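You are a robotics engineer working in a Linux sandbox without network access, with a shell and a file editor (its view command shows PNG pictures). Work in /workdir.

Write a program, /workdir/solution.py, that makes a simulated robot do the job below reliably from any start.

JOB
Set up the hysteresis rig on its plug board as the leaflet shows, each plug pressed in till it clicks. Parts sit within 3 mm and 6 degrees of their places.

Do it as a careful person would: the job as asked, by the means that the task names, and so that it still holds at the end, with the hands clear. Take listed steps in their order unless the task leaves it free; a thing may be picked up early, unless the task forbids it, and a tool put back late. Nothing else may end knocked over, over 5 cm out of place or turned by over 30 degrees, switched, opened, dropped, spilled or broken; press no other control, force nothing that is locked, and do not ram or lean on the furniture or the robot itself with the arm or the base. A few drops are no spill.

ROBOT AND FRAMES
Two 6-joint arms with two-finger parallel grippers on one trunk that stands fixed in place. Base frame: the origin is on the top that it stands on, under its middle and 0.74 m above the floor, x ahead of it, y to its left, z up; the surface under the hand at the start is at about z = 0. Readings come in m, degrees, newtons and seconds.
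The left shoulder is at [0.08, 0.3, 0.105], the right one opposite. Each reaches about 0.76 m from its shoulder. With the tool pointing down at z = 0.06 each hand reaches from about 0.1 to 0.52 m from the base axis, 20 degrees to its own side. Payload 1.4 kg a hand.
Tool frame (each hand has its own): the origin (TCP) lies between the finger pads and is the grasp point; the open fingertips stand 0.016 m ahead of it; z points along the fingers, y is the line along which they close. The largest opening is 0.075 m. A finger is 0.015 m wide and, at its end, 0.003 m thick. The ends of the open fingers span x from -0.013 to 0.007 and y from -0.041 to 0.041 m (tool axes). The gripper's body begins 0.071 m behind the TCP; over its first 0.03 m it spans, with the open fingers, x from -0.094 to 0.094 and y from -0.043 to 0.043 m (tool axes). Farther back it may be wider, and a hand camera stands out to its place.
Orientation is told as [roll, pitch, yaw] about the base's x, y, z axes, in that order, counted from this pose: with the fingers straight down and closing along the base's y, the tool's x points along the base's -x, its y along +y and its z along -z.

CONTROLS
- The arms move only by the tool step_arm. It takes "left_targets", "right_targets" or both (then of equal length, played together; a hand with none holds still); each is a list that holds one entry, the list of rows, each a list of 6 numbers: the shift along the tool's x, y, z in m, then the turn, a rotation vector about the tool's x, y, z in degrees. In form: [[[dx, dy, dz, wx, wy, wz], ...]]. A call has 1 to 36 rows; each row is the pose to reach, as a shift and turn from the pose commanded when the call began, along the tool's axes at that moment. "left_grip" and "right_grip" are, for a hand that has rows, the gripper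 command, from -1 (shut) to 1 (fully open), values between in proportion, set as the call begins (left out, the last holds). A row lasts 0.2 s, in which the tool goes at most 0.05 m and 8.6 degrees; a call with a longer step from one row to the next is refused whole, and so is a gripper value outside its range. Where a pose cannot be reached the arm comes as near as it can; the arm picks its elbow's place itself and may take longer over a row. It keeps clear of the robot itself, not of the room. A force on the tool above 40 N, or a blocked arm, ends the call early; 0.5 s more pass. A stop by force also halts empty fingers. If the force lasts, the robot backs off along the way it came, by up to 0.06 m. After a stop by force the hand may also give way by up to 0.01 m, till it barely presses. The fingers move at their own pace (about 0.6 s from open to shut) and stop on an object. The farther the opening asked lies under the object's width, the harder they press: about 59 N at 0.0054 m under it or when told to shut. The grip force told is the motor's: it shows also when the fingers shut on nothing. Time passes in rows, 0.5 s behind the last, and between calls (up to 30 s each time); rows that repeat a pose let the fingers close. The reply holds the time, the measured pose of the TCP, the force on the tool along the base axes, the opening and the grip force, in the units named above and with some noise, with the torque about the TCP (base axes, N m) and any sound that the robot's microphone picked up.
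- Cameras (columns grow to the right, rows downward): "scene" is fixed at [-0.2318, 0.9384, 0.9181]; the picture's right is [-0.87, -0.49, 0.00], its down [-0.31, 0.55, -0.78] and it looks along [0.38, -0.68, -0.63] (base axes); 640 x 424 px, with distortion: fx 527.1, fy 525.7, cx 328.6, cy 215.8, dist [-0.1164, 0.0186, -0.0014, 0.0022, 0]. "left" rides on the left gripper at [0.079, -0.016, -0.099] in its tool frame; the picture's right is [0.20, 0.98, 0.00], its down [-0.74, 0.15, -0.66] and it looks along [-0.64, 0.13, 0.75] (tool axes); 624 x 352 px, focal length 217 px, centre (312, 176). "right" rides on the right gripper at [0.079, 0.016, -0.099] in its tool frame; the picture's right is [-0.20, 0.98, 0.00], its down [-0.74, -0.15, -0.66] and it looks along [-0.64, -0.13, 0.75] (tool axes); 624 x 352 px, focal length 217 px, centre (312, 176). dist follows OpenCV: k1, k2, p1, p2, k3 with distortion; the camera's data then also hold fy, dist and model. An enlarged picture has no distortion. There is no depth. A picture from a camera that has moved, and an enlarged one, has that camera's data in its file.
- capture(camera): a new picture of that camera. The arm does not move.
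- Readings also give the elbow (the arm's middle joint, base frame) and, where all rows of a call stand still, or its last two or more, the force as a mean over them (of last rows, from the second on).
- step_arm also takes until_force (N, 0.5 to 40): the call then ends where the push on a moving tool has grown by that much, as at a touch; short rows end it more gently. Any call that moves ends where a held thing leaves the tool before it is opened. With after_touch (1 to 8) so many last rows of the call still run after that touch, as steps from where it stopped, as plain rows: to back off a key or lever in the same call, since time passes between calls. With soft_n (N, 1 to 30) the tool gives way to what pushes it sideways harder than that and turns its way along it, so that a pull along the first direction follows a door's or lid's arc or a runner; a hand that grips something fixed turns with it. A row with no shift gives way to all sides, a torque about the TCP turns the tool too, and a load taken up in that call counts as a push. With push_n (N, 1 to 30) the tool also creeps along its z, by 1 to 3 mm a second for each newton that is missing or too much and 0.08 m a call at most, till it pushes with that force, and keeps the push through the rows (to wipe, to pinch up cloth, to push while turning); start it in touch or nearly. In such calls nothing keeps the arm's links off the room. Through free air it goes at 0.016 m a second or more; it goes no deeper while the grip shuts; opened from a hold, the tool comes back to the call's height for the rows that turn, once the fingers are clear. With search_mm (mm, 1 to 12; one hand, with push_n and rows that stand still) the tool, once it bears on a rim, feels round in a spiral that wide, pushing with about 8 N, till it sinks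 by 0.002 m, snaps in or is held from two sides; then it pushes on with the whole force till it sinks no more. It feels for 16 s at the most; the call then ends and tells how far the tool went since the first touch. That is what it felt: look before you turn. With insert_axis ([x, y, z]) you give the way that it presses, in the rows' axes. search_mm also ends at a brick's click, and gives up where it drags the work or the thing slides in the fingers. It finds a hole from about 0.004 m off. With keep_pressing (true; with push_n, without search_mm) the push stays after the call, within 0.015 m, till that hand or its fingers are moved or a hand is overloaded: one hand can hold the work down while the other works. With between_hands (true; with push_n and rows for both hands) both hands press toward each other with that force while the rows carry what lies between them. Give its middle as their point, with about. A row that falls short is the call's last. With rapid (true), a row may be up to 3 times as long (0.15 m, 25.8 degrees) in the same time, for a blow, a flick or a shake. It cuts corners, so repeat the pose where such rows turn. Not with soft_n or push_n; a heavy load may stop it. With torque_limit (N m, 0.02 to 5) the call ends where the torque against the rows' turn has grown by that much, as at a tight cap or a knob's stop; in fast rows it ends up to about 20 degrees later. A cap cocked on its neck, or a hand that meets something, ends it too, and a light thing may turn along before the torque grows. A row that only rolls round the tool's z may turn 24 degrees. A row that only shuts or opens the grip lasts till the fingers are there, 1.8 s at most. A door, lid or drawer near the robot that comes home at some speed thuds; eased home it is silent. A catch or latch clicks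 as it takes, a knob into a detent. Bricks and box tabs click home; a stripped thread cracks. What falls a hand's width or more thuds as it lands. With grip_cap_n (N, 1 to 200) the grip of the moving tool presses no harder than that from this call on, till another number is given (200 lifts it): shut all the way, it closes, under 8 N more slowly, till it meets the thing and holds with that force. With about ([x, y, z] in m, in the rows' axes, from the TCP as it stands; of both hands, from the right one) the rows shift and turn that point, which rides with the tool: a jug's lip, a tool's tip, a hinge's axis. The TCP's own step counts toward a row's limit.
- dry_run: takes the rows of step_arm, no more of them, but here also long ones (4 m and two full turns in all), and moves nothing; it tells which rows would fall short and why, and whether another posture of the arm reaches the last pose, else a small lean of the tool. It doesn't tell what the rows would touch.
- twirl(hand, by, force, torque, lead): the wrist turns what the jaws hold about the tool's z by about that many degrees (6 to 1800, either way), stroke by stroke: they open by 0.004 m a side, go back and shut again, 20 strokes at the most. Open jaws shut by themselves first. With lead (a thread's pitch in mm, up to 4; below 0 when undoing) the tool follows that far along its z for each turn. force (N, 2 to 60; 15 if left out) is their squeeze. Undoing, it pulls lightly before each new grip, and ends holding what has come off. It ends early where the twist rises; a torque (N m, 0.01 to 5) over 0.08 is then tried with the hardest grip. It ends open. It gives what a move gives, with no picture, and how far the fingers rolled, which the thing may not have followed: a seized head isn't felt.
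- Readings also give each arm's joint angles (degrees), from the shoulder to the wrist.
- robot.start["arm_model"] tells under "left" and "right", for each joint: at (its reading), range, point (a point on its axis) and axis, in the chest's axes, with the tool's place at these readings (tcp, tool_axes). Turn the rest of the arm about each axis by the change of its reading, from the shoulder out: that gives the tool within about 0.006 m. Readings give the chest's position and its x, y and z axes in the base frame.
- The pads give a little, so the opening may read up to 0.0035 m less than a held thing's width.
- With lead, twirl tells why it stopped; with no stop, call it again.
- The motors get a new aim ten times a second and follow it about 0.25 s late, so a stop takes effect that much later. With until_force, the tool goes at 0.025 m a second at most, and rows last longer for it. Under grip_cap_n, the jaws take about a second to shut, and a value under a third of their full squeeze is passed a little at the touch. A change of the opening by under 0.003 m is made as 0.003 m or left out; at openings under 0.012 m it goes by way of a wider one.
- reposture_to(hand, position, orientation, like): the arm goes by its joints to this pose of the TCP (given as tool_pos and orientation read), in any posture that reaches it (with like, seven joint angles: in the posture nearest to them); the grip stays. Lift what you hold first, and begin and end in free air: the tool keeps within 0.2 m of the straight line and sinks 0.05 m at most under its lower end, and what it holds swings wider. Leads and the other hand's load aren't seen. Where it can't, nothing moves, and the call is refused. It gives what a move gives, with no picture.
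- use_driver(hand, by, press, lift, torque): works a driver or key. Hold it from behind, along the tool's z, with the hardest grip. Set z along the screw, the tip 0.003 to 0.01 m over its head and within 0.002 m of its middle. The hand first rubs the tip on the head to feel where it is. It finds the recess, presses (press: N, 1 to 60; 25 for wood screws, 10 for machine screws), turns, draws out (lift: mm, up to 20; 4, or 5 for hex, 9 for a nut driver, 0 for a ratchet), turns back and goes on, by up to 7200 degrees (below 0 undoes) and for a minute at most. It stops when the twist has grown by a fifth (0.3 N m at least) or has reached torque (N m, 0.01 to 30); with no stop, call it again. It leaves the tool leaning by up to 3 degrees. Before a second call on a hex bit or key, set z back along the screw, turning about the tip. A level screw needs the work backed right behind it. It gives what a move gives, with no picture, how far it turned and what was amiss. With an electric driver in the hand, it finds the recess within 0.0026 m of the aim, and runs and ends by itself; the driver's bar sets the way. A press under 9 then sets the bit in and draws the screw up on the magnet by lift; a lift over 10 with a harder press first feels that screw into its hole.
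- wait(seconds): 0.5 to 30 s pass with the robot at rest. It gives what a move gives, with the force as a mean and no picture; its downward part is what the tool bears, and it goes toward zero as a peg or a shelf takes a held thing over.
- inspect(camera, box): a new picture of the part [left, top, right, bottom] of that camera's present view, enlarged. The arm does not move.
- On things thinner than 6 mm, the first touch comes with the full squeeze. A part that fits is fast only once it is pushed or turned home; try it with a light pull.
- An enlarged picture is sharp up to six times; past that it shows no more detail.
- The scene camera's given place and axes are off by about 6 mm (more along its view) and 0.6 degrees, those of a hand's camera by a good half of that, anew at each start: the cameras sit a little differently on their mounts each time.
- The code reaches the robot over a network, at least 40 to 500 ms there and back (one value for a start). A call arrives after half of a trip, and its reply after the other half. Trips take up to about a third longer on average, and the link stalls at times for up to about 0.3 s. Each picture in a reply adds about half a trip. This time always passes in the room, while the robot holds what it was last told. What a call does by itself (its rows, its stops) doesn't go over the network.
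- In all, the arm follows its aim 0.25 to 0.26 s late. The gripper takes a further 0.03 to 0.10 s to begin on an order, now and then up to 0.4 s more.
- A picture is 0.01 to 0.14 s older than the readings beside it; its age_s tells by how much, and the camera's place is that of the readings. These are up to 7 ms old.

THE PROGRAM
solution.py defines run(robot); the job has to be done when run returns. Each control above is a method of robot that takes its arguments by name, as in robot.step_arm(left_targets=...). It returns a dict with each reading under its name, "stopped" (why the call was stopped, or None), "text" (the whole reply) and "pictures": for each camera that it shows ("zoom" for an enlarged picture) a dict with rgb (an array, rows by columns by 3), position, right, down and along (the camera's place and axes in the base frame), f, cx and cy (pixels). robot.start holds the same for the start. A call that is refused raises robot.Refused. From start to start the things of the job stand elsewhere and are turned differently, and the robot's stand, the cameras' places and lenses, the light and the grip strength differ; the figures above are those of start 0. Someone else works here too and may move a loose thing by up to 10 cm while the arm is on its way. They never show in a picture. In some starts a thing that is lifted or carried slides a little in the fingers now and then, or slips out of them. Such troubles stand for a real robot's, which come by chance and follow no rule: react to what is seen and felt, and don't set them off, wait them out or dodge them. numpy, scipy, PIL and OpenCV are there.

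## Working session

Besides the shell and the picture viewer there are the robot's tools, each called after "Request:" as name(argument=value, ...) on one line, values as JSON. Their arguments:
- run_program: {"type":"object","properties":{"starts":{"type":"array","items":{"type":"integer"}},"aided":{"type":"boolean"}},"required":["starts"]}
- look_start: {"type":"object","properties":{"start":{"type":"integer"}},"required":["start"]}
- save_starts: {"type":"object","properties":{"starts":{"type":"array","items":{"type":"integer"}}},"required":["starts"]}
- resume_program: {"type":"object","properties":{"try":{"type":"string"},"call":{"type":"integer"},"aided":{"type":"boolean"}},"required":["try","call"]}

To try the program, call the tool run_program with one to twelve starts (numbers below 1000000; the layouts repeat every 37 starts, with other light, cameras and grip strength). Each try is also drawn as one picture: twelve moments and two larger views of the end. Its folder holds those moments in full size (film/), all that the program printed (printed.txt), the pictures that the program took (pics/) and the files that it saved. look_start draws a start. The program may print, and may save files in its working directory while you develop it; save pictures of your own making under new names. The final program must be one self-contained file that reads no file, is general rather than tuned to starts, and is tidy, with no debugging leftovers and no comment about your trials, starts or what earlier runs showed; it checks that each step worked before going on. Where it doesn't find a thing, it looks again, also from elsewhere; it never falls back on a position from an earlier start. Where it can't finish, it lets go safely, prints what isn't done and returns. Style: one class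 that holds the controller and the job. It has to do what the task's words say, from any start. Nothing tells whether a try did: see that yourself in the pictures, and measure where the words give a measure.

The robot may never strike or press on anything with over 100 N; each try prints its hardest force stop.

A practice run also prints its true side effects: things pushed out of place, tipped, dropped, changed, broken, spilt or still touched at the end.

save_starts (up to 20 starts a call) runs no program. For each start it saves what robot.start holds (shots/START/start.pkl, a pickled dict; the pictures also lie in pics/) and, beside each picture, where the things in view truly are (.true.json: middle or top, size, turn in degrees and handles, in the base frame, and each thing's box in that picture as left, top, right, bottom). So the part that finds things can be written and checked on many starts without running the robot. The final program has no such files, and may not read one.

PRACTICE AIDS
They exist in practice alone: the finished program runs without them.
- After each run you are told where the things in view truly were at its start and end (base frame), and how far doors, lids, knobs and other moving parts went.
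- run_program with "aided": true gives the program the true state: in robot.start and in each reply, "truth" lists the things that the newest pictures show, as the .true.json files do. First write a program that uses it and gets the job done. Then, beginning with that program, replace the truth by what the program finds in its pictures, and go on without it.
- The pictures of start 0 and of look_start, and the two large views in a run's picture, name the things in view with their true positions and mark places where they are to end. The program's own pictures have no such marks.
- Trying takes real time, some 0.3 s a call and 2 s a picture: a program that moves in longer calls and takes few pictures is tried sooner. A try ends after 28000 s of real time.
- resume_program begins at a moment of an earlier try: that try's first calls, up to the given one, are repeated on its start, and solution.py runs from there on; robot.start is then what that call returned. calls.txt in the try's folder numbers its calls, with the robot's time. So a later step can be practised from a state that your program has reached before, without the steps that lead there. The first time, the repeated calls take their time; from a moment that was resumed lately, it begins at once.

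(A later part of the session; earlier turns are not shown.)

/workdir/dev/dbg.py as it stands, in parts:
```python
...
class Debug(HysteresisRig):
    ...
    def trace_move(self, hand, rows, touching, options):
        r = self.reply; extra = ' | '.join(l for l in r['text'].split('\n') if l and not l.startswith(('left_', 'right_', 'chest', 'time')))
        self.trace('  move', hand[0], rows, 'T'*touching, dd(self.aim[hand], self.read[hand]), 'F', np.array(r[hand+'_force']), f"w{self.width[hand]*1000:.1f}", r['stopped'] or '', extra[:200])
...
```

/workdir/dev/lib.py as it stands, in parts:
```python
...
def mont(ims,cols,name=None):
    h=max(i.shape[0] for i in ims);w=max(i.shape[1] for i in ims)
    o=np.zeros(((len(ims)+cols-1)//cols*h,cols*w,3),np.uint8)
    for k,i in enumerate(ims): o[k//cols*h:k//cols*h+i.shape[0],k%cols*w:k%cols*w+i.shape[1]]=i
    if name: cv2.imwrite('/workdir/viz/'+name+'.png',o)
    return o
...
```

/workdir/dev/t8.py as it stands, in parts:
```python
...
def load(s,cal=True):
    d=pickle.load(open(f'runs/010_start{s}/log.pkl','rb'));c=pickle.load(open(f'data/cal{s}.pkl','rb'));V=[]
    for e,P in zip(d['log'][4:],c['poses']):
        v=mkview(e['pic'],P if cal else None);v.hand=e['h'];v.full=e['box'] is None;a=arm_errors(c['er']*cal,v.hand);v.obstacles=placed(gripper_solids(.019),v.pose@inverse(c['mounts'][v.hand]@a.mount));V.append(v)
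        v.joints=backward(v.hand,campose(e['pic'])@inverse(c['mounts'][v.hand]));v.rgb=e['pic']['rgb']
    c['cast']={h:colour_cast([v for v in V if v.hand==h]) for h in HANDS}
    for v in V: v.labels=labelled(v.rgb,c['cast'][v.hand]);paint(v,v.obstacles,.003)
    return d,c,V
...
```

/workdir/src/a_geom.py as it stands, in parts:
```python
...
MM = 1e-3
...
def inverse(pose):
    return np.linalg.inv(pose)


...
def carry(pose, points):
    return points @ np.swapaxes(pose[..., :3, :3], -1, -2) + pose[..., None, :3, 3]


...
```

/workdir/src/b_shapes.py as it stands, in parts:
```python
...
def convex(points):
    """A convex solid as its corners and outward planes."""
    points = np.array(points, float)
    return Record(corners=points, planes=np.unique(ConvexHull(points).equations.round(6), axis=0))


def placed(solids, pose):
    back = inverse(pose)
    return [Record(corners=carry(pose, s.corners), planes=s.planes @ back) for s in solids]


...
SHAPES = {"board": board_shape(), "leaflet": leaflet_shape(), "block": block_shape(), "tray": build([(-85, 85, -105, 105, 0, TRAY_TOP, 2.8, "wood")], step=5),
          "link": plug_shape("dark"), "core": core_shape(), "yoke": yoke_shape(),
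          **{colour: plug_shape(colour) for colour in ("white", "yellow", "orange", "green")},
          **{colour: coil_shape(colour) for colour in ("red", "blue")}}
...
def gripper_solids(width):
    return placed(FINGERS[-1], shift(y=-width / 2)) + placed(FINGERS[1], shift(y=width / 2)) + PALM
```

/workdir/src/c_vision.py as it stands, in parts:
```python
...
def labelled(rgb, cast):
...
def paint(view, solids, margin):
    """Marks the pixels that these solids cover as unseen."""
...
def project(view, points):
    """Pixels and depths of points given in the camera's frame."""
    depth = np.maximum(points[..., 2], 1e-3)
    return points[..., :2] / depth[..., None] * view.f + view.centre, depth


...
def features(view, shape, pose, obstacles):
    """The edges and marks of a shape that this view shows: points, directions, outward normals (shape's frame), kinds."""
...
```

Request:
run_program(starts=[1,2])

```text
start 1: the program ran to its end; ended at 390 s after 266 calls; force stops 0; side effects: loop link3 is still touched; picture: runs/015_start1/film.png
truly, at the start (base frame, m): plug board middle [0.38, -0.094, 0.019], turned -86.0 degrees; ferrite core middle [0.446, 0.119, 0.043], turned 159.0 degrees; red coil middle [0.363, 0.267, 0.028], turned 80.0 degrees; blue coil middle [0.285, 0.288, 0.025], turned 87.0 degrees; ferrite yoke middle [0.245, 0.182, 0.019], turned 134.0 degrees; fuse plug middle [0.355, -0.442, 0.027], turned -90.0 degrees; yellow resistor plug middle [0.289, -0.39, 0.027], turned -90.0 degrees; orange resistor plug middle [0.352, -0.284, 0.009], turned -115.0 degrees; capacitor plug middle [0.42, -0.282, 0.009], turned -103.0 degrees; link plug middle [0.289, -0.338, 0.027], turned -90.0 degrees; link plug middle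 [0.289, -0.442, 0.027], turned -90.0 degrees; link plug middle [0.264, -0.517, 0.009], turned -75.0 degrees; link plug middle [0.421, -0.39, 0.027], turned -90.0 degrees; link plug middle [0.502, -0.325, 0.009], turned 4.0 degrees; plug block middle [0.355, -0.39, 0.01], turned -90.0 degrees; coil board middle [0.355, 0.19, 0.004], turned -90.0 degrees
truly, at the end (base frame, m): plug board middle [0.38, -0.094, 0.019], turned -86.0 degrees; ferrite core middle [0.446, 0.119, 0.043], turned 159.0 degrees; red coil middle [0.363, 0.267, 0.028], turned 80.0 degrees; blue coil middle [0.285, 0.288, 0.025], turned 87.0 degrees; ferrite yoke middle [0.245, 0.182, 0.019], turned 134.0 degrees; fuse plug middle [0.355, -0.442, 0.027], turned -90.0 degrees; yellow resistor plug middle [0.289, -0.39, 0.027], turned -90.0 degrees; orange resistor plug middle [0.352, -0.284, 0.009], turned 92.0 degrees; capacitor plug middle [0.42, -0.282, 0.009], turned -103.0 degrees; link plug middle [0.289, -0.338, 0.027], turned -90.0 degrees; link plug middle [0.414, 0.001, 0.033], turned -86.0 degrees; link plug middle [0.264, -0.517, 0.009], turned -75.0 degrees; link plug middle [0.429, -0.185, 0.059], turned -86.0 degrees; link plug middle [0.502, -0.325, 0.009], turned 4.0 degrees; blue t-shirt middle [0.287, 0.473, 0.044], its own corners (two of the hem, then the upper outer ends) [[0.193, 0.464, 0.003], [0.297, 0.491, 0.002], [0.206, 0.344, 0.012], [0.218, 0.532, 0.001]], the middle of its top edge [0.397, 0.44, 0.005], 12% lying open; plug block middle [0.355, -0.39, 0.01], turned -90.0 degrees
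Looking again: the link plug does not go in
Looking again: the link plug does not go in
stopped for debugging
done 1 cpu 39

start 2: the program ran to its end; ended at 427 s after 286 calls; force stops 0; side effects: loop link0 is still touched; picture: runs/015_start2/film.png
truly, at the start (base frame, m): plug board middle [0.292, 0.064, 0.019], turned -92.0 degrees; ferrite core middle [0.253, 0.38, 0.043], turned 99.0 degrees; red coil middle [0.4, 0.422, 0.028], turned 142.0 degrees; blue coil middle [0.32, 0.341, 0.028], turned -61.0 degrees; ferrite yoke middle [0.188, 0.353, 0.019], turned 104.0 degrees; fuse plug middle [0.292, -0.353, 0.009], turned -56.0 degrees; yellow resistor plug middle [0.243, -0.238, 0.027], turned -89.0 degrees; orange resistor plug middle [0.374, -0.184, 0.027], turned -89.0 degrees; capacitor plug middle [0.413, -0.344, 0.009], turned 11.0 degrees; link plug middle [0.309, -0.186, 0.027], turned -89.0 degrees; link plug middle [0.185, -0.336, 0.009], turned -66.0 degrees; link plug middle [0.309, -0.237, 0.027], turned -89.0 degrees; link plug middle [0.221, -0.126, 0.009], turned -171.0 degrees; link plug middle [0.376, -0.288, 0.027], turned -89.0 degrees; plug block middle [0.309, -0.237, 0.01], turned -89.0 degrees; coil board middle [0.304, 0.354, 0.004], turned -87.0 degrees
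truly, at the end (base frame, m): plug board middle [0.295, 0.063, 0.019], turned -93.0 degrees; ferrite core middle [0.253, 0.38, 0.043], turned 99.0 degrees; red coil middle [0.4, 0.422, 0.028], turned 142.0 degrees; blue coil middle [0.32, 0.341, 0.028], turned -61.0 degrees; ferrite yoke middle [0.188, 0.353, 0.019], turned 104.0 degrees; fuse plug middle [0.292, -0.353, 0.009], turned -56.0 degrees; yellow resistor plug middle [0.243, -0.238, 0.027], turned -89.0 degrees; orange resistor plug middle [0.374, -0.184, 0.027], turned -89.0 degrees; capacitor plug middle [0.413, -0.344, 0.009], turned 11.0 degrees; link plug middle [0.342, 0.151, 0.057], turned -94.0 degrees; link plug middle [0.185, -0.336, 0.009], turned -66.0 degrees; link plug middle [0.309, -0.237, 0.027], turned -89.0 degrees; link plug middle [0.221, -0.126, 0.009], turned -171.0 degrees; link plug middle [0.376, -0.288, 0.027], turned -89.0 degrees; yellow lens cloth middle [0.23, -0.532, 0.022], its own corners [[0.196, -0.451, 0.001], [0.187, -0.524, 0.018], [0.246, -0.665, 0.001], [0.199, -0.548, 0.028]], 18% lying open; coil board middle [0.304, 0.354, 0.004], turned -87.0 degrees
Looking again: the link plug does not go in
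Looking again: the link plug does not go in
stopped for debugging
done 0 cpu 56
```

```bash
cd /workdir && sed -i "s/'time'))$/'time', 'left joints', 'right joints'))/" dev/dbg.py; cat runs/015_start1/trace.txt | sed 's/ *\(left\|right\) joints allow[^]]*\]//' | cut -c1-170 | sed -n 20,190p
```

```text
77   move r 15  [-0.   1.2 -2.1 -0.2  0.1 -0.1] F [-1.3  2.3 -1.7] w18.6
81   move r 13  [-1.8  0.5  1.9  0.2  0.3 -0.1] F [2.1 0.1 0. ] w18.6
81 parts white^:0.86[ 351 -442   34] link^:0.62[ 285 -443   33] link^:0.64[ 417 -391   34] yellow^:0.88[ 285 -391   33] link^:0.77[ 286 -339   33] core:0.74[444 118  42] 
81 pick link hand=right cost=2.37 tool=[ 283 -443   43] z[ 0.3 -0.  -1. ] x[-1.   0.  -0.3] width=0.018 gap=0.007 on=block
100   move r 12  [ 0.8  1.5  1.2  0.5 -0.  -0.3] F [ 1.3 -0.6 -0.3] w31.5
100  fit 54  block 0.78 n130 c1.00 [ 0.9 -1.   0.2  0.  -0.1  0. ]
100  fit 54  link 0.77 n73 c0.95 [ 2.2  0.4 -1.5  0.4  1.  -0. ]
101   move r 4  [ 1.1 -0.8  1.4  0.1 -0.   0.1] F [-0.9 -0.3  0.8] w31.5
101  fit 55  block 0.74 n130 c1.00 [ 1.1  0.1 -0.  -0.  -0.1  0.1]
101  fit 55  link 0.77 n73 c0.95 [ 0.4 -0.  -0.3  0.1 -0.3  0.1]
103   move r 2  [-0.8 -0.8 -0.2 -0.   0.1 -0. ] F [-2.5  0.4 -1.1] w31.5
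104   move r 4 T [ 0.1 -0.6  0.4  0.   0.1  0.3] F [ 0.4 -0.3  2.1] w31.5
105   move r 1 T [-0.2 -0.3  0.2  0.1  0.1  0.2] F [0.  0.  2.9] w17.1
107   move r 4  [ 0.5  0.4 -2.4  0.   0.1  0.4] F [-0.3  0.5 -1.8] w17.1
107  fit 56 held link 0.63 n57 c1.00 [-0.6  0.9  1.7 -0.3  0.7 -0.2]
107 place link cost=1.39 on=board goal=True pose=[411  -1  26] z[0. 0. 1.] x[-0.1  1.   0. ] tool=[409  -2  48] z[ 0.3  0.  -1. ] x[-1.  -0.1 -0.3]
112   move r 18  [-2.9  1.1  0.7  0.3 -0.3  0.3] F [-6.4 -4.8 -1.6] w17.1
112  fit 57 held link 0.61 n68 c1.00 [ 0.4  0.  -0.4  0.  -1.3  0.3]
112  fit 57  board 0.86 n172 c1.00 [ 2.4 -0.7  0.9  0.1 -0.  -0.2]
114   move r 5  [ 0.4 -1.6  0.5 -0.5  0.   0.3] F [0.1 0.1 0.7] w17.1
114  fit 58 held link 0.62 n69 c1.00 [ 0.1 -0.  -0.1 -0.  -0.2 -0.1]
114  fit 58  board 0.83 n168 c1.00 [ 1.5 -0.5  1.   0.2  0.  -0.2]
114 line up distance=0.449 angle=0.299
116   move r 5  [ 0.3 -1.5 -0.4 -0.5 -0.2  0. ] F [-2.5 -1.4 -0.7] w17.1
118   move r 4 T [ 1.4  0.2  1.5 -0.1 -0.2  0. ] F [1.3 2.3 2.4] w17.1
118 feel height=8 lag=1.47
119   move r 3 T [ 0.9 -0.   3.2 -0.  -0.1 -0. ] F [1.4 1.3 5.6] w17.1
119 feel height=3 lag=3.17
122   move r 13 T [ 0.4  0.7  1.7  0.1 -0.1  0.3] F [-4.1 -2.6  0.3] w17.1
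122 feel height=3 lag=1.67
124   move r 4 T [ 0.3  0.3  5.9  0.3 -0.2  0.2] F [ 1.9  1.8 12.3] w17.1
125   move r 3 T [ 0.1  0.3  7.8  0.4 -0.4  0.3] F [ 1.7  0.9 14.9] w17.1
126   move r 3 T [ 0.2  0.2  9.6  0.3 -0.3  0.2] F [ 1.3  1.7 18.1] w17.1 | heard: snap
126 press depth=17 clicked=True force=[ 1.3  1.7 18.1] lag=9.56
127   move r 3 T [ 0.6  0.7 -0.6  0.2 -0.2  0.3] F [-0.4  0.5 -1.4] w17.1
128   move r 1 T [-0.7 -0.  -1.6  0.   0.1  0.1] F [3.9 2.7 1.1] w31.9
130   move r 5  [ 1.4  0.4 -1.9  0.3 -0.1  0.1] F [-1.8 -1.  -1.5] w31.9
130  fit 59  board 0.85 n177 c1.00 [-0.6  0.9  1.7  0.1 -0.1  0.1]
130  fit 59  link 0.89 n73 c1.00 [ 1.7 -0.  -1.6  0.4  0.5 -0.1]
130 placed link on=board goal=True clicked=True miss=[-0.  -1.6 -1.6  0.5 -0.4 -0.1]
130 pick link hand=right cost=2.3 tool=[ 418 -391   44] z[ 0. -0. -1.] x[-0. -1.  0.] width=0.036 gap=0.007 on=block
134   move r 15  [-0.4  0.4 -0.5 -0.3 -0.1 -0.4] F [ 3.1 -0.4 -0.1] w50.2
134  fit 60  block 0.70 n105 c1.00 [ 0.5 -0.1  0.8  0.5  0.1  0.1]
134  fit 60  link 0.67 n82 c0.78 [-0.   2.2 -3.  -0.4  0.2  0.4]
136   move r 4  [-2.6 -0.   1.2  0.1 -0.  -0.3] F [-0.3 -0.2  1.2] w50.2
136  fit 61  block 0.69 n93 c1.00 [ 0.3 -0.7  0.   0.5  0.2 -0.1]
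136  fit 61  link 0.77 n66 c0.83 [ 0.1  0.1 -0.  -1.   0.  -0.1]
138   move r 2  [-1.8 -0.5 -0.3  0.5  0.2  0.1] F [0.  0.7 1.9] w50.2
139   move r 4 T [1.  1.4 0.7 0.1 0.1 0.3] F [-1.1 -0.1  1.4] w50.2
141   move r 1 T [ 0.5  1.3  0.2 -0.1  0.1  0.3] F [-1.6  0.   1.7] w35.0
142   move r 4  [ 1.5 -0.1 -3.3 -0.1  0.1  0.1] F [ 0.1 -1.  -2.3] w35.0
142  fit 62 held link 0.67 n73 c0.92 [-0.6 -0.2  0.4  1.  -0.5 -0.4]
142 place link cost=1 on=board goal=True pose=[ 424 -184   26] z[0. 0. 1.] x[ 0.1 -1.   0. ] tool=[ 423 -185   50] z[ 0.  0. -1.] x[-0.1  1.   0. ]
149   move r 26  [-0.1  0.3 -0.4 -0.4 -0.2  0.3] F [ 2.7 -0.1  0.7] w35.0
149  fit 63 held link 0.68 n86 c0.92 [-0.1 -0.1 -0.   0.4  0.2 -0.1]
149  fit 63  board 0.72 n145 c1.00 [-0.2  1.4  1.   0.2  0.1  0.2]
151   move r 5  [-0.  -0.   0.2 -0.1  0.1  0.4] F [1.2 0.1 1.1] w35.0
151  fit 64 held link 0.68 n86 c1.00 [-0.1 -0.2 -0.3  0.1  0.  -0. ]
151  fit 64  board 0.77 n130 c1.00 [ 0.6 -1.3  1.   0.2  0.  -0.2]
151 line up distance=1.89 angle=0.249
153   move r 5  [-1.3 -0.   0.4 -0.2  0.3  0.2] F [0.5 0.5 0.1] w35.0
153  fit 65 held link 0.66 n87 c1.00 [-0.   0.1  0.1  0.1 -0.1  0. ]
153  fit 65  board 0.76 n135 c1.00 [ 0.4 -0.3  0.6  0.2  0.1 -0.1]
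153 line up distance=0.5 angle=0.149
155   move r 5  [-0.4 -0.3  1.3 -0.2  0.1  0. ] F [-1.3 -0.1  0. ] w35.0
157   move r 4 T [ 0.3 -0.2  2.4  0.2  0.2 -0.2] F [ 1.  -1.2  6.4] w35.0
157 feel height=8 lag=2.41
160   move r 13 T [0.1 0.3 2.5 0.5 0.  0.3] F [-5.3 -1.4  1.7] w35.0
160 feel height=8 lag=2.51
163   move r 13 T [ 0.2  1.2  2.2  0.4 -0.1  0. ] F [-4.1 -2.   4.3] w35.0
163 feel height=8 lag=2.21
166   move r 13 T [ 0.4  2.1  2.2  0.7 -0.1 -0.1] F [-3.  -2.9  1.9] w35.0
166 feel height=8 lag=2.21
168   move r 3  [ 1.2  1.2 -1.1  0.3  0.1 -0.1] F [-1.1  0.3 -2. ] w35.0
168  fit 66 held link 0.70 n86 c0.92 [-0.  -0.1 -0.1 -0.  -0.   0. ]
168  fit 66  board 0.74 n136 c1.00 [-0.3  0.9  1.1  0.1  0.   0.2]
170   move r 5  [-0.5  0.9  0.  -0.1  0.1  0.1] F [-0.8  0.3  0. ] w35.0
170  fit 67 held link 0.70 n82 c1.00 [ 0.1 -0.  -0.  -0.1  0.5 -0.3]
170  fit 67  board 0.78 n134 c1.00 [ 0.1 -0.6  1.2  0.2  0.  -0.1]
170 line up distance=1.06 angle=0.533
172   move r 5  [-0.5 -0.5 -0.4 -0.2 -0.2 -0.1] F [ 3.1  1.  -0.2] w35.0
173   move r 4 T [-1.2  0.2  1.9  0.2 -0.1 -0. ] F [-3.5 -1.2  2.3] w35.0
173 feel height=8 lag=1.95
176   move r 13 T [-0.7  0.3  1.9  0.4 -0.1  0.1] F [-3.6 -0.5  3.2] w35.0
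176 feel height=8 lag=1.95
180   move r 13 T [-0.9  0.9  2.   0.3 -0.2  0.1] F [ 1.2 -0.7  4.4] w35.0
180 feel height=8 lag=2.05
183   move r 13 T [-0.1  0.8  2.1  0.6 -0.3  0.2] F [-4.8 -1.2  0.1] w35.0
183 feel height=8 lag=2.15
184   move r 3  [-0.1  0.9 -0.4  0.6 -0.1  0.2] F [-1.5  0.7 -1.9] w35.0
184  fit 68 held link 0.72 n79 c1.00 [-0.1  0.1  0.2  0.  -0.1 -0. ]
184  fit 68  board 0.74 n135 c1.00 [-0.1  0.3  1.   0.1  0.   0.1]
186   move r 5  [-1.1 -1.5  1.  -0.5 -0.  -0. ] F [-0.4  0.8  0.3] w35.0
186  fit 69 held link 0.66 n87 c1.00 [ 0.  -0.  -0.  -0.1 -0.1  0. ]
186  fit 69  board 0.76 n138 c1.00 [ 0.1 -0.8  0.9  0.2  0.1 -0.1]
186 line up distance=1.1 angle=0.334
188   move r 5  [-0.1 -0.9 -0.8 -0.2  0.3  0.1] F [2.9 0.5 0.3] w35.0
190   move r 4 T [ 0.3  0.6  2.4  0.1  0.1 -0. ] F [ 3.4 -0.5  7.3] w35.0
190 feel height=8 lag=2.4
193   move r 13 T [ 0.4  0.3  2.7  0.2 -0.2 -0.3] F [-2.2 -1.2  2.4] w35.0
193 feel height=8 lag=2.7
196   move r 13 T [ 0.8  0.6  2.6  0.5 -0.2  0.2] F [-4.3 -1.1 -0.3] w35.0
196 feel height=8 lag=2.6
200   move r 13 T [ 0.9  1.3  2.4  0.6  0.  -0.1] F [-4.2 -1.6  3.1] w35.0
200 feel height=8 lag=2.4
201   move r 3  [ 1.2  0.5 -0.9  0.4  0.2 -0.2] F [-0.2 -0.5 -1.5] w35.0
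201  fit 70 held link 0.73 n79 c1.00 [-0.   0.   0.   0.   0.   0.1]
201  fit 70  board 0.72 n138 c1.00 [-0.3  0.6  1.3  0.1  0.   0.1]
203   move r 5  [-0.2  0.1  2.  -0.2  0.1  0.1] F [-0.7  0.6  0.8] w35.0
203  fit 71 held link 0.65 n87 c1.00 [ 0.   0.   0.1 -0.  -0.1 -0.1]
203  fit 71  board 0.78 n133 c1.00 [ 0.5 -0.5  0.8  0.2  0.1 -0.2]
203 line up distance=1.38 angle=0.275
205   move r 5  [-0.5 -1.2  0.2 -0.3  0.1  0.1] F [-2.4  0.1 -0.1] w35.0
205  fit 72 held link 0.70 n79 c0.92 [-0. -0.  0. -0.  0. -0.]
205  fit 72  board 0.74 n140 c1.00 [ 0.3 -0.5  0.8  0.2  0.1 -0.1]
205 line up distance=0.204 angle=0.0717
207   move r 5  [ 0.  -0.4 -0.1 -0.1  0.1 -0. ] F [-2.4 -0.4 -0.6] w35.0
208   move r 4 T [-0.4  0.1  2.3  0.5 -0.  -0.1] F [ 2.3 -0.4  6.5] w35.0
208 feel height=8 lag=2.32
212   move r 13 T [-0.3  0.3  2.1  0.5 -0.  -0. ] F [-3.  -0.9  5. ] w35.0
212 feel height=8 lag=2.12
215   move r 13 T [-0.5  0.8  2.4  0.6 -0.1  0.1] F [ 2.4 -1.2  8.3] w35.0
215 feel height=8 lag=2.42
218   move r 13 T [-0.1  1.2  2.6  0.8 -0.3 -0. ] F [-1.3 -1.3  4.1] w35.0
218 feel height=8 lag=2.62
220   move r 3  [ 1.5  1.3 -1.1  0.5 -0.3 -0.1] F [-1.1 -0.5 -0.5] w35.0
220 TROUBLE the link plug does not go in
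220   move r 1 T [ 1.   1.1 -0.7  0.4 -0.2 -0.1] F [ 2.4 -0.5  0.2] w35.0
221   move r 2  [-0.5  0.6 -0.4  0.4 -0.2  0. ] F [ 0.6 -0.1 -1.3] w35.0
225   move r 13  [ 2.3  0.2  0.6  0.  -0.1 -0.4] F [ 0.3  0.6 -0.6] w35.0
227   move l 7  [ 0.3  0.2 -1.7 -0.1  0.5  0.4] F [-2.3 -1.  -2.9] w18.6
231   move l 16  [-0.1 -0.4 -0.4 -0.6  0.2 -0. ] F [ 1.1  0.4 -0.2] w18.6
234   move l 9  [ 0.7 -1.1 -0.6 -0.3 -0.2 -0.2] F [-3.3  1.8 -2.6] w18.6
238   move l 11  [ 0.8  1.8 -0.2  0.2 -0.5  0.2] F [ 2.1 -2.6  1.4] w18.6
244   move l 20  [ 0.5  2.3 -0.8  0.4 -0.1 -0.6] F [ 0.7 -1.1  0.8] w18.6
249   move l 18  [-1.7 -1.   0.   0.3  0.3 -0.2] F [ 0.4 -1.   0.8] w18.6
252   move l 12  [-0.3 -2.2  1.2 -0.1 -0.4  0.3] F [-2.6  2.9 -3.1] w18.6
257   move l 15  [-0.5  0.7 -0.3  0.6  0.4  0. ] F [-1.3 -2.8 -2.2] w18.6
261   move l 13  [-0.7 -0.2  1.1 -0.3  0.3  0.3] F [1.  0.5 0.2] w18.6
264   move l 11  [ 2.7 -0.6  2.1 -0.1 -0.5  0.2] F [0.4 0.5 1.1] w18.6
266   move r 7  [-1.1 -0.5  0.7 -0.1  0.1 -0.6] F [-0.5 -0.6 -1. ] w35.0
271   move r 16  [-2.   2.  -1.4  0.5  0.3  0. ] F [ 0.2 -1.8 -0.6] w35.0
274   move r 9  [-1.8  1.7 -1.   0.3  0.1 -0.1] F [-4.5 -0.3 -3.1] w35.0
278   move r 11  [-0.1 -0.1 -0.8 -0.2 -0.4 -0.3] F [2.1 2.5 2.2] w35.0
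283   move r 20  [ 0.4 -3.5 -2.1 -0.8 -0.1  0.3] F [-0.4 -0.8 -1.3] w35.0
288   move r 18  [-2.3  2.  -3.1 -0.3  0.5  0.3] F [1.5 1.7 1.5] w35.0
292   move r 12  [ 2.1  0.8  0.6  0.2 -0.4 -0.3] F [-1.9 -2.7 -4.3] w35.0
296   move r 15  [ 0.1 -0.4 -1.8 -0.3  0.3 -0.1] F [-1.2  1.  -0.1] w35.0
300   move r 13  [-0.8 -1.2  2.5  0.4  0.  -0.2] F [ 2.3 -2.1  0.8] w35.0
300 check link share=0.798 count=337
300 parts link^:0.62[413   0  38] link:0.64[   0    0 1014] white^:0.92[ 353 -442   34] yellow^:0.89[ 287 -390   33] link^:0.78[ 287 -338   33] core:0.75[444 119  42] yok
300 place link cost=1.04 on=board goal=True pose=[ 423 -183   26] z[0. 0. 1.] x[-0.1  1.   0. ] tool=[ 424 -183   50] z[-0. -0. -1.] x[ 0.1 -1.   0. ]
318   move r 22  [ 0.7  1.7  0.7  0.4  0.  -0.2] F [2.5 0.9 1.2] w35.0
318  fit 127 held link 0.70 n80 c1.00 [-0.2 -0.7  0.5  0.8  0.1  0.2]
318  fit 127  board 0.75 n139 c1.00 [ 1.2  0.3  0.6  0.1 -0.1  0. ]
320   move r 5  [-0.3  0.2  3.  -0.2  0.   0.6] F [-0.3  0.2  0.6] w35.0
320  fit 128 held link 0.71 n79 c1.00 [ 0.2  0.6 -0.9 -0.7  0.3  0.3]
320  fit 128  board 0.70 n155 c1.00 [ 1.2 -1.3  0.6  0.   0.  -0.4]
320 line up distance=2.38 angle=0.949
322   move r 5  [-0.3 -0.7  1.1 -0.1 -0.1  0.3] F [-0.1  0.8  1.3] w35.0
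322  fit 129 held link 0.65 n86 c1.00 [-0.   0.  -0.1 -0.2  0.2  0.1]
322  fit 129  board 0.72 n141 c1.00 [ 0.8 -0.6  0.3  0.1  0.  -0.2]
322 line up distance=0.25 angle=0.311
324   move r 5  [-0.7 -1.1  0.1 -0.2 -0.   0.1] F [4.2 2.2 0.8] w35.0
326   move r 4 T [ 0.1 -0.7  2.5  0.  -0.3  0.1] F [4.2 2.1 6.4] w35.0
326 feel height=8 lag=2.54
329   move r 13 T [ 0.4 -0.5  2.6 -0.3 -0.2 -0.3] F [3.9 1.6 5.4] w35.0
329 feel height=8 lag=2.64
332   move r 13 T [ 0.2 -0.4  2.4 -0.3 -0.5  0.1] F [0.7 1.2 4.3] w35.0
332 feel height=8 lag=2.44
336   move r 13 T [ 0.8  0.1  2.3 -0.3 -0.2  0.1] F [2.4 4.2 5.3] w35.0
```

```bash
cd /workdir && head -c 900 shots/1/pics/*right*.true.json 2>/dev/null || ls shots/1 shots/1/pics; cat dev/lib.py; cat src/c_vision.py
```

```text
{"time_s": 0.0, "things": [{"name": "plug board", "centre": [0.38, -0.094, 0.019], "size": [0.33, 0.19, 0.038], "yaw": -86.0, "tilt": 0, "foot_top_z": [0.0, 0.038], "box": [337, 0, 624, 164]}, {"name": "ferrite core", "centre": [0.446, 0.119, 0.043], "size": [0.088, 0.02, 0.07], "yaw": 159.0, "tilt": 0, "foot_top_z": [0.008, 0.078]}, {"name": "red coil", "centre": [0.363, 0.267, 0.028], "size": [0.043, 0.043, 0.04], "yaw": 80.0, "tilt": 0, "foot_top_z": [0.008, 0.048]}, {"name": "blue coil", "centre": [0.285, 0.288, 0.025], "size": [0.043, 0.043, 0.04], "yaw": 87.0, "tilt": 15, "foot_top_z": [0.0, 0.05]}, {"name": "ferrite yoke", "centre": [0.245, 0.182, 0.019], "size": [0.096, 0.028, 0.027], "yaw": 134.0, "tilt": 6, "foot_top_z": [0.0, 0.037]}, {"name": "fuse plug", "centre": [0.355, -0.442, 0.027], "size": [0.018, 0.036, 0.042], "yaw": -90.0, "tilt": 0, "foot_top_z": [0.006, 0.048], "bimport sys,pickle,glob,time,os,json
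for f in sorted(glob.glob('/workdir/src/[a-z]_*.py')): exec(compile(open(f).read(),f,'exec'))
np.set_printoptions(suppress=True,linewidth=170,precision=2)
def campose(p):
    u,_,v=np.linalg.svd(np.c_[p['right'],p['down'],p['along']]);T=shift(*p['position']);T[:3,:3]=u@v;return T
def mkview(p,pose=None,obst=(),cast=np.ones(3)):
    im=p['rgb']
    return Record(image=cv2.GaussianBlur(im,(0,0),.6),blurred=cv2.GaussianBlur(im,(0,0),1.8),f=p['f'],centre=np.array([p['cx'],p['cy']])-.5,pose=campose(p) if pose is None else pose,obstacles=list(obst),labels=labelled(im,cast))
LC=np.array([(170,190,150),(255,255,255),(0,0,0),(110,160,200),(0,230,240),(0,120,255),(0,160,0),(0,0,220),(230,40,0),(120,0,120)],np.uint8)
def dd(A,B): return np.r_[(B[:3,3]-A[:3,3])*1000,Rotation.from_matrix(B[:3,:3]@A[:3,:3].T).as_rotvec()/DEG]
def draw(v,items,S=2,gamma=1,obst=(),pose=None):
    im=cv2.resize((255*(v.image[...,::-1]/255.)**gamma).astype('u1'),None,fx=S,fy=S,interpolation=cv2.INTER_CUBIC)
    for sh,T in items:
        f=features(v,sh,T,list(obst)+v.obstacles);px,_=project(v,carry(inverse(v.pose)@T,f.point))
        for p,k in zip(px,f.kind): cv2.circle(im,tuple(np.round(((p+.5)*S-.5)*16).astype(int)),16,[(255,0,255),(255,255,0),(0,255,0),(0,0,255)][int(k)],-1,cv2.LINE_AA,4)
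    return im
def mont(ims,cols,name=None):
    h=max(i.shape[0] for i in ims);w=max(i.shape[1] for i in ims)
    o=np.zeros(((len(ims)+cols-1)//cols*h,cols*w,3),np.uint8)
    for k,i in enumerate(ims): o[k//cols*h:k//cols*h+i.shape[0],k%cols*w:k%cols*w+i.shape[1]]=i
    if name: cv2.imwrite('/workdir/viz/'+name+'.png',o)
    return o
def tune(make,p,groups,rounds=2,steps=(-1.5,-1,-.6,-.3,0,.3,.6,1,1.5),tol=.35,prior=None,slack=None,only=None):
    """groups: list of [views,pose,obst]"""
    p=dict(p)
    def score(sh,refit):
        tot=0;n=0
        for g in groups:
            T=g[1]
            if refit: T=g[1]=fit(g[0],sh,T,stiffness(20,10) if prior is None else prior,(2,1,.7),g[2],slack).pose
            for v in g[0]:
                f=features(v,sh,T,g[2]+v.obstacles)
                if len(f.point)<6: continue
                rel=inverse(v.pose)@T
                if slack is not None:
                    key=id(v),id(g)
                    if refit: cache[key]=fit([v],sh,T,slack,(1.5,1,.7),g[2]).pose
                    rel=inverse(v.pose)@cache.get(key,T)
                m=match(v,f,rel,1.2*MM);px,d=project(v,carry(rel,m.point));e=((m.pixel-px)*m.across).sum(1)*d/v.f/MM
                tot+=(m.clear*np.exp(-.5*(e/tol)**2)).sum();n+=len(e)
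        return tot/n
    cache={}
    for r in range(rounds):
        score(make(**p),True)
        for k in (only or p):
            sc=[score(make(**{**p,k:p[k]+d}),False) if p[k]+d>=0 else 0 for d in steps];p[k]=round(p[k]+steps[int(np.argmax(sc))],2)
        print(p,round(max(sc),3))
    return p
def reading(r,h):
    T=shift(*r[h+'_tool_pos']);T[:3,:3]=Rotation.from_euler('xyz',r[h+'_orientation'],degrees=True).as_matrix()@DOWN[:3,:3];return T
NAMES={'plug board':'board','plug block':'block','coil board':'tray','ferrite core':'core','ferrite yoke':'yoke','red coil':'red','blue coil':'blue','fuse plug':'white','yellow resistor plug':'yellow','orange resistor plug':'orange','capacitor plug':'green','link plug':'link','hysteresis rig leaflet':'leaflet'}
def truth_of(s):
    out={}
    for f in glob.glob(f'/workdir/shots/{s%37}/pics/*.true.json'):
        for t in json.load(open(f))['things']:
            if t['name'] in NAMES: out[(t['name'],tuple(t['centre']))]=dict(t,kind=NAMES[t['name']])
    return list(out.values())
STARTS=[0,1,2,3,4,9,10,13,15,18]
# ---------------------------------------------------------------- pictures and colours

TONE_LOW, TONE_STEP, TONE_COUNT = np.array([-1, -1.2, 0]), np.array([0.02, 0.04, 0.04]), (115, 75, 32)


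def label_table():
    tones = TONE_LOW + TONE_STEP * (np.moveaxis(np.indices(TONE_COUNT), 0, -1) + 0.5)
    distances = [np.min([(((tones - tone) / (0.06, 0.09, 0.14)) ** 2).sum(-1) for tone in own], 0) for own in PALETTE.values()]
    return np.argmin(distances, 0).astype(np.uint8)


LABEL_TABLE = label_table()


def labelled(rgb, cast):
    colours = cv2.GaussianBlur(rgb.astype(np.float32), (0, 0), 1.0) / cast.astype(np.float32)
    colours *= 0.8 / max(np.percentile(colours[::4, ::4].max(2), 88), 120)
    red, green, blue = np.moveaxis(np.log(colours + 0.04), 2, 0)
    tones = red - green, (red + green) / 2 - blue, colours.max(2)
    return LABEL_TABLE[tuple(np.clip((tone - low) / step, 0, count - 1).astype(int)
                             for tone, low, step, count in zip(tones, TONE_LOW, TONE_STEP, TONE_COUNT))]


def colour_cast(views):
    """The camera's cast, from the commonest greenish colour where the table is."""
    spots = np.mgrid[0.1:0.5:0.01, -0.5:0.5:0.01, 0:1].reshape(3, -1).T
    colours = []
    for view in views:
        pixels, depth = project(view, carry(inverse(view.pose), spots))
        colours.append(sample(view.blurred, pixels[None])[0, in_picture(view, pixels) & (depth > 0.1)])
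    colours = np.concatenate(colours) + 1.0
    ratios = (colours / colours[:, 1:2])[colours[:, 1] > 100]
    ratios = ratios[(abs(ratios - TABLE_COLOUR) < 0.13).all(1)]
    trials = ratios[::len(ratios) // 200 + 1]
    near = abs(ratios - trials[:, None]).max(2) < 0.02
    return ratios[near[near.sum(1).argmax()]].mean(0) / TABLE_COLOUR


def paint(view, solids, margin):
    """Marks the pixels that these solids cover as unseen."""
    mask = np.zeros_like(view.labels)
    for solid in solids:
        pixels, depth = project(view, carry(inverse(view.pose), solid.corners))
        if depth.min() > 0.02:
            cv2.fillConvexPoly(mask, cv2.convexHull(pixels.round().astype(np.int32)), 1)
    size = 2 * round(margin * view.f / 0.12) + 1
    view.labels[cv2.dilate(mask, np.ones((size, size), np.uint8)) > 0] = LABEL["unseen"]


def labels_at(view, pixels):
    height, width = view.labels.shape
    column, row = np.moveaxis(np.clip(pixels, -1, 9999).round().astype(int), -1, 0)
    inside = (column >= 0) & (column < width) & (row >= 0) & (row < height)
    return np.where(inside, view.labels[row % height, column % width], LABEL["unseen"])


# ---------------------------------------------------------------- fitting shapes to pictures

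GRAZING = 0.22  # A face seen flatter than this mirrors what lies behind it, so that its far edge does not show.


def project(view, points):
    """Pixels and depths of points given in the camera's frame."""
    depth = np.maximum(points[..., 2], 1e-3)
    return points[..., :2] / depth[..., None] * view.f + view.centre, depth


def sample(image, pixels):
    flat = pixels.reshape(-1, pixels.shape[-2], 2).astype(np.float32)
    values = cv2.remap(image, flat, None, cv2.INTER_LINEAR, borderMode=cv2.BORDER_REPLICATE)
    return values.reshape(pixels.shape[:-1] + image.shape[2:])


def in_picture(view, pixels, border=3):
    return (pixels > border).all(-1) & (pixels < np.array(view.image.shape[1::-1]) - 1 - border).all(-1)


def features(view, shape, pose, obstacles):
    """The edges and marks of a shape that this view shows: points, directions, outward normals (shape's frame), kinds."""
    relative = inverse(view.pose) @ pose
    eye = inverse(relative)[:3, 3]
    point, along, a, b, radius = np.split(shape.edges, (3, 6, 9, 12), axis=1)
    sight = unit(eye - point)
    face_a, face_b = (sight * a).sum(1), (sight * b).sum(1)
    outline = face_a * face_b < 0
    normal = unit(np.cross(along, sight))
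    normal *= np.sign((normal * (a + b)).sum(1, keepdims=True))
    crease = unit(a * np.where(face_a < GRAZING, 4, 1)[:, None] + b * np.where(face_b < GRAZING, 4, 1)[:, None])
    point = point + radius * np.where(outline[:, None], normal, crease)
    keep = np.maximum(face_a, face_b) > GRAZING
    marks = shape.marks[unit(eye - shape.marks[:, :3])[:, 2] > 0.3]
    found = Record(point=np.r_[point[keep], marks[:, :3]], along=np.r_[along[keep], marks[:, 3:6]],
                   normal=np.r_[normal[keep], np.cross(marks[:, 3:6], (0, 0, 1))],
                   kind=np.r_[np.where(outline, OUTLINE, CREASE)[keep], marks[:, 6]],
                   colour=np.r_[shape.colours[keep], np.full(len(marks), shape.colours[0])])
    pixels, depth = project(view, carry(relative, found.point))
    keep = in_picture(view, pixels) & (depth > 0.03)
    beside = found.point + found.normal * 0.3 * MM * (found.kind == OUTLINE)[:, None]
    keep[keep] = ~hidden(eye, beside[keep], shape.solids, -0.1 * MM, 3 * MM * (radius.max() > 0))
    keep[keep] = ~hidden(view.pose[:3, 3], carry(pose, found.point[keep]), obstacles, 0.7 * MM, 4 * MM)
    return Record(**{name: values[keep] for name, values in vars(found).items()})


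def match(view, found, relative, reach):
    """Looks for each feature within reach of where it should be: where it is, across which direction, and how clearly."""
    pixels, depth = project(view, carry(relative, found.point))
    tangent = unit(project(view, carry(relative, found.point + found.along * 0.1 * MM))[0] - pixels)
    across = tangent[:, ::-1] * (1, -1)
    outward = project(view, carry(relative, found.point + found.normal * 0.1 * MM))[0] - pixels
    across *= np.where((across * outward).sum(1) < 0, -1, 1)[:, None]
    span = max(2.0, reach * view.f / np.median(depth))
    step = max(0.6, span / 12)
    count = int(np.ceil(span / step))
    offsets = np.arange(-count - 4, count + 5) * step
    line = pixels[:, None] + offsets[:, None] * across[:, None]
    image = view.image if step < 1.5 else view.blurred
    profile = sum(sample(image, line + k * max(step, 1) * tangent[:, None]) / 765 for k in (-1, 0, 1))
    grey = profile.mean(2)
    level = 2 * grey.mean(1, keepdims=True) + 0.25
    slope = (profile[:, 4:-2] - profile[:, 2:-4]) / level[..., None]
    kind = found.kind[:, None]
    response = np.where(kind == DARK_LINE, (np.minimum(grey[:, :-6], grey[:, 6:]) * 0.5 + (grey[:, :-6] + grey[:, 6:]) / 4
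                                            - grey[:, 3:-3]) / level,
                        np.where(kind == DARK_INSIDE, slope.mean(2), np.sqrt((slope ** 2).mean(2))))
    strength = response[:, 1:-1] * ((response[:, 1:-1] >= response[:, :-2]) & (response[:, 1:-1] > response[:, 2:]))
    strength = np.maximum(strength, 0)
    alike = labels_at(view, line) == found.colour[:, None]
    plain = (found.kind != OUTLINE)[:, None] | (found.colour == LABEL["metal"])[:, None]
    inside, outside = alike[:, :-8] | plain, alike[:, 8:] & ~plain
    preference = np.where(inside, np.where(outside, 0.4, 1), 0.15)
    best = (np.sqrt(strength * preference) * np.exp(-0.5 * (offsets[4:-4] / span) ** 2)).argmax(1)
    rows = np.arange(len(best))
    low, peak, high = (response[rows, best + k] for k in range(3))
    offset = offsets[4:-4][best] + step * np.clip((high - low) / (2 * (2 * peak - low - high) + 1e-9), -0.5, 0.5)
    pixels = pixels + offset[:, None] * across
    around = (labels_at(view, pixels + 30 * outward) == found.colour) & (labels_at(view, pixels - 80 * outward) == found.colour)
    fitting = np.where(found.kind >= DARK_INSIDE, 0.1 + 0.9 * around, 0.4 + 0.6 * inside[rows, best])
    clear = np.clip((strength[rows, best] - 0.008) / 0.03, 0, 1) * in_picture(view, pixels, 1) * fitting
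    return Record(point=found.point, pixel=pixels, across=across, clear=clear, weight=np.where(found.kind == CREASE, 0.4, 1.0))


def normal_equations(view, matches, relative, tolerance):
    """Information, gradient and share of agreeing matches for a small motion of the shape in its own frame."""
    camera = carry(relative, matches.point)
    pixels, depth = project(view, camera)
    scale = depth / view.f
    error = ((matches.pixel - pixels) * matches.across).sum(1) * scale
    push = np.c_[matches.across, -(matches.across * camera[:, :2]).sum(1) / depth] @ relative[:3, :3]
    jacobian = np.c_[push, np.cross(matches.point, push)]
    noise = np.hypot(0.15 * MM, 0.3 * scale)
    agree = matches.clear * np.maximum(0, 1 - (error / np.maximum(tolerance, 4 * noise)) ** 2) ** 2
    weight = agree * matches.weight / noise ** 2 * min(1, 40 / len(error))
    return (jacobian.T * weight) @ jacobian, jacobian.T @ (weight * error), agree @ matches.weight, matches.weight.sum()


def fit(views, shape, pose, prior, reaches, obstacles=(), slack=None, anchor=None):
    """Moves a shape until its edges lie on those of the pictures.

    prior is the information about the anchor pose (the first pose if none is given), reaches are the search ranges
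    of the rounds in millimetres, and slack is the information about each view's own pose.
    """
    anchor = pose if anchor is None else anchor
    information, agreeing, total, seen_from = np.zeros((6, 6)), 0, 0, None
    tracks = [Record(view=view, back=inverse(view.pose), play=np.zeros(6)) for view in views]
    for reach in reaches:
        if seen_from is None or apart(seen_from, pose)[0] > 2 * MM or apart(seen_from, pose)[1] > 3:
            seen_from = pose
            for track in tracks:
                track.found = features(track.view, shape, pose, list(obstacles) + track.view.obstacles)
            showing = [track for track in tracks if len(track.found.point) > 5]
        for track in showing:
            track.matches = match(track.view, track.found, track.back @ pose @ pose_of(track.play), reach * MM)
        for tolerance in (1.4, 0.7):
            information, gradient, agreeing, total = np.zeros((6, 6)), np.zeros(6), 0, 0
            for track in showing:
                h, g, good, count = normal_equations(track.view, track.matches, track.back @ pose @ pose_of(track.play),
                                                     tolerance * reach * MM)
                if slack is not None:
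                    track.h, track.g = h, g + h @ track.play
                    h, g = loosened(h, slack), track.g - h @ np.linalg.solve(h + slack, track.g)
                information, gradient, agreeing, total = information + h, gradient + g, agreeing + good, total + count
            step = np.linalg.solve(information + prior, gradient + prior @ twist_of(inverse(pose) @ anchor))
            pose = pose @ pose_of(step)
            for track in showing if slack is not None else ():
                track.play = np.linalg.solve(track.h + slack, track.g - track.h @ step)
    return Record(pose=pose, information=information, count=total, score=agreeing / (total + 5))


def adjoint(pose):
    """Takes a small motion from the pose's own frame to the frame that it is given in."""
    rotation = pose[:3, :3]
    return np.block([[rotation, np.cross(pose[:3, 3], rotation.T).T], [np.zeros((3, 3)), rotation]])


def colour_share(views, shape, pose, obstacles):
    """How much of the shape's visible surface has the shape's colour, and on how many points that rests."""
    points, own, count = carry(pose, shape.inner), 0, 0
    for view in views:
        labels = labels_at(view, project(view, carry(inverse(view.pose), points))[0])
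        seen = (labels != LABEL["unseen"]) & ~hidden(view.pose[:3, 3], points, obstacles)
        seen &= ~hidden(view.pose[:3, 3], points, placed(shape.solids, pose), short=6 * MM)
        own, count = own + (labels[seen] == shape.colours[0]).sum(), count + seen.sum()
    return own / max(count, 1), count


def refit(view, shape, pose, frame, millimetres, degrees, obstacles, rng):
    """The best fit in one view near a pose that is known to so much along and about the frame's axes."""
    local = inverse(frame) @ pose
    information = stiffness(millimetres, degrees)
    prior = adjoint(local).T @ information @ adjoint(local)
    reach = np.clip(1.5 * np.max(millimetres), 2, 6)

    def merit(trial):
        step = twist_of(inverse(pose) @ trial.pose)
        return trial.score - 0.003 * step @ prior @ step

    trials = [fit([view], shape, pose, prior, (reach, 0.6 * reach, 1.5, 1), obstacles)]
    while len(trials) < (6 if max(map(merit, trials)) > 0.6 else 30):
        start = frame @ pose_of(rng.normal(0, 1.1, 6) * np.diag(information) ** -0.5) @ local
        trials.append(fit([view], shape, start, prior, (min(reach, 3), 2, 1.5, 1), obstacles, anchor=pose))
    return max(trials, key=merit)
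```

```bash
cd /workdir && cat > dev/rl.py <<'E'
# run-log helpers: load(run) -> log with views (rgb, pose, fits)
exec(open('/workdir/dev/lib.py').read())
def rundir(run): return sorted(glob.glob(f'/workdir/runs/{run}*'))[0] if not os.path.isdir(f'/workdir/runs/{run}') else f'/workdir/runs/{run}'
def loadrun(run):
    d=rundir(run);L=pickle.load(open(d+'/log.pkl','rb'))
    files=sorted((f for f in glob.glob(d+'/pics/*.png') if not os.path.basename(f).startswith('000')),key=lambda f:int(os.path.basename(f).split('_')[0]))
    for v,f in zip(L['views'],files): v['file']=f
    return L
def getview(L,k):
    e=L['views'][k];rgb=cv2.imread(e['file'])[...,::-1].copy();st=next((s for s in L['states'] if s['cast'].get(e['hand']) is not None),None)
    v=Record(hand=e['hand'],joints=e['joints'],rgb=rgb,f=e['f'],centre=e['centre'],whole=e['whole'],pose=e['pose'],image=cv2.GaussianBlur(rgb,(0,0),.6),blurred=cv2.GaussianBlur(rgb,(0,0),1.8),carried=gripper_solids(e['width']),tool=e['tool'],fits=e['fits'],width=e['width'])
    v.obstacles=placed(v.carried,e['tool']);v.labels=labelled(rgb,st['cast'][e['hand']] if st else np.ones(3));paint(v,v.obstacles,MM)
    for f in v.fits: f['solids']=[convex(c) for c in f['obstacles']]
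    return v
def overlay(v,S=2,gamma=.7):
    im=cv2.resize((255*(v.rgb[...,::-1]/255.)**gamma).astype('u1'),None,fx=S,fy=S,interpolation=cv2.INTER_CUBIC)
    for fi in v.fits:
        f=features(v,SHAPES[fi['kind']],fi['pose'],fi['solids']+v.obstacles);px,_=project(v,carry(inverse(v.pose)@fi['pose'],f.point))
        for p,k in zip(px,f.kind): cv2.circle(im,tuple(np.round(((p+.5)*S-.5)*16).astype(int)),16,[(255,0,255),(255,255,0),(0,255,0),(0,0,255)][int(k)],-1,cv2.LINE_AA,4)
    return im
E
cat > dev/show.py <<'E'
exec(open('/workdir/dev/rl.py').read())
L=loadrun(sys.argv[1]);ks=[int(a) for a in sys.argv[2:]]
ims=[]
for k in ks:
    im=overlay(getview(L,k),2 if len(ks)<=2 else 1.25);cv2.putText(im,str(k),(5,20),0,.7,(0,0,255),2);ims.append(im)
mont(ims,1 if len(ks)<=2 else 2,'f')
E
export OMP_NUM_THREADS=1; python dev/show.py 015_start1 61 65
```

```text
(no output)
```

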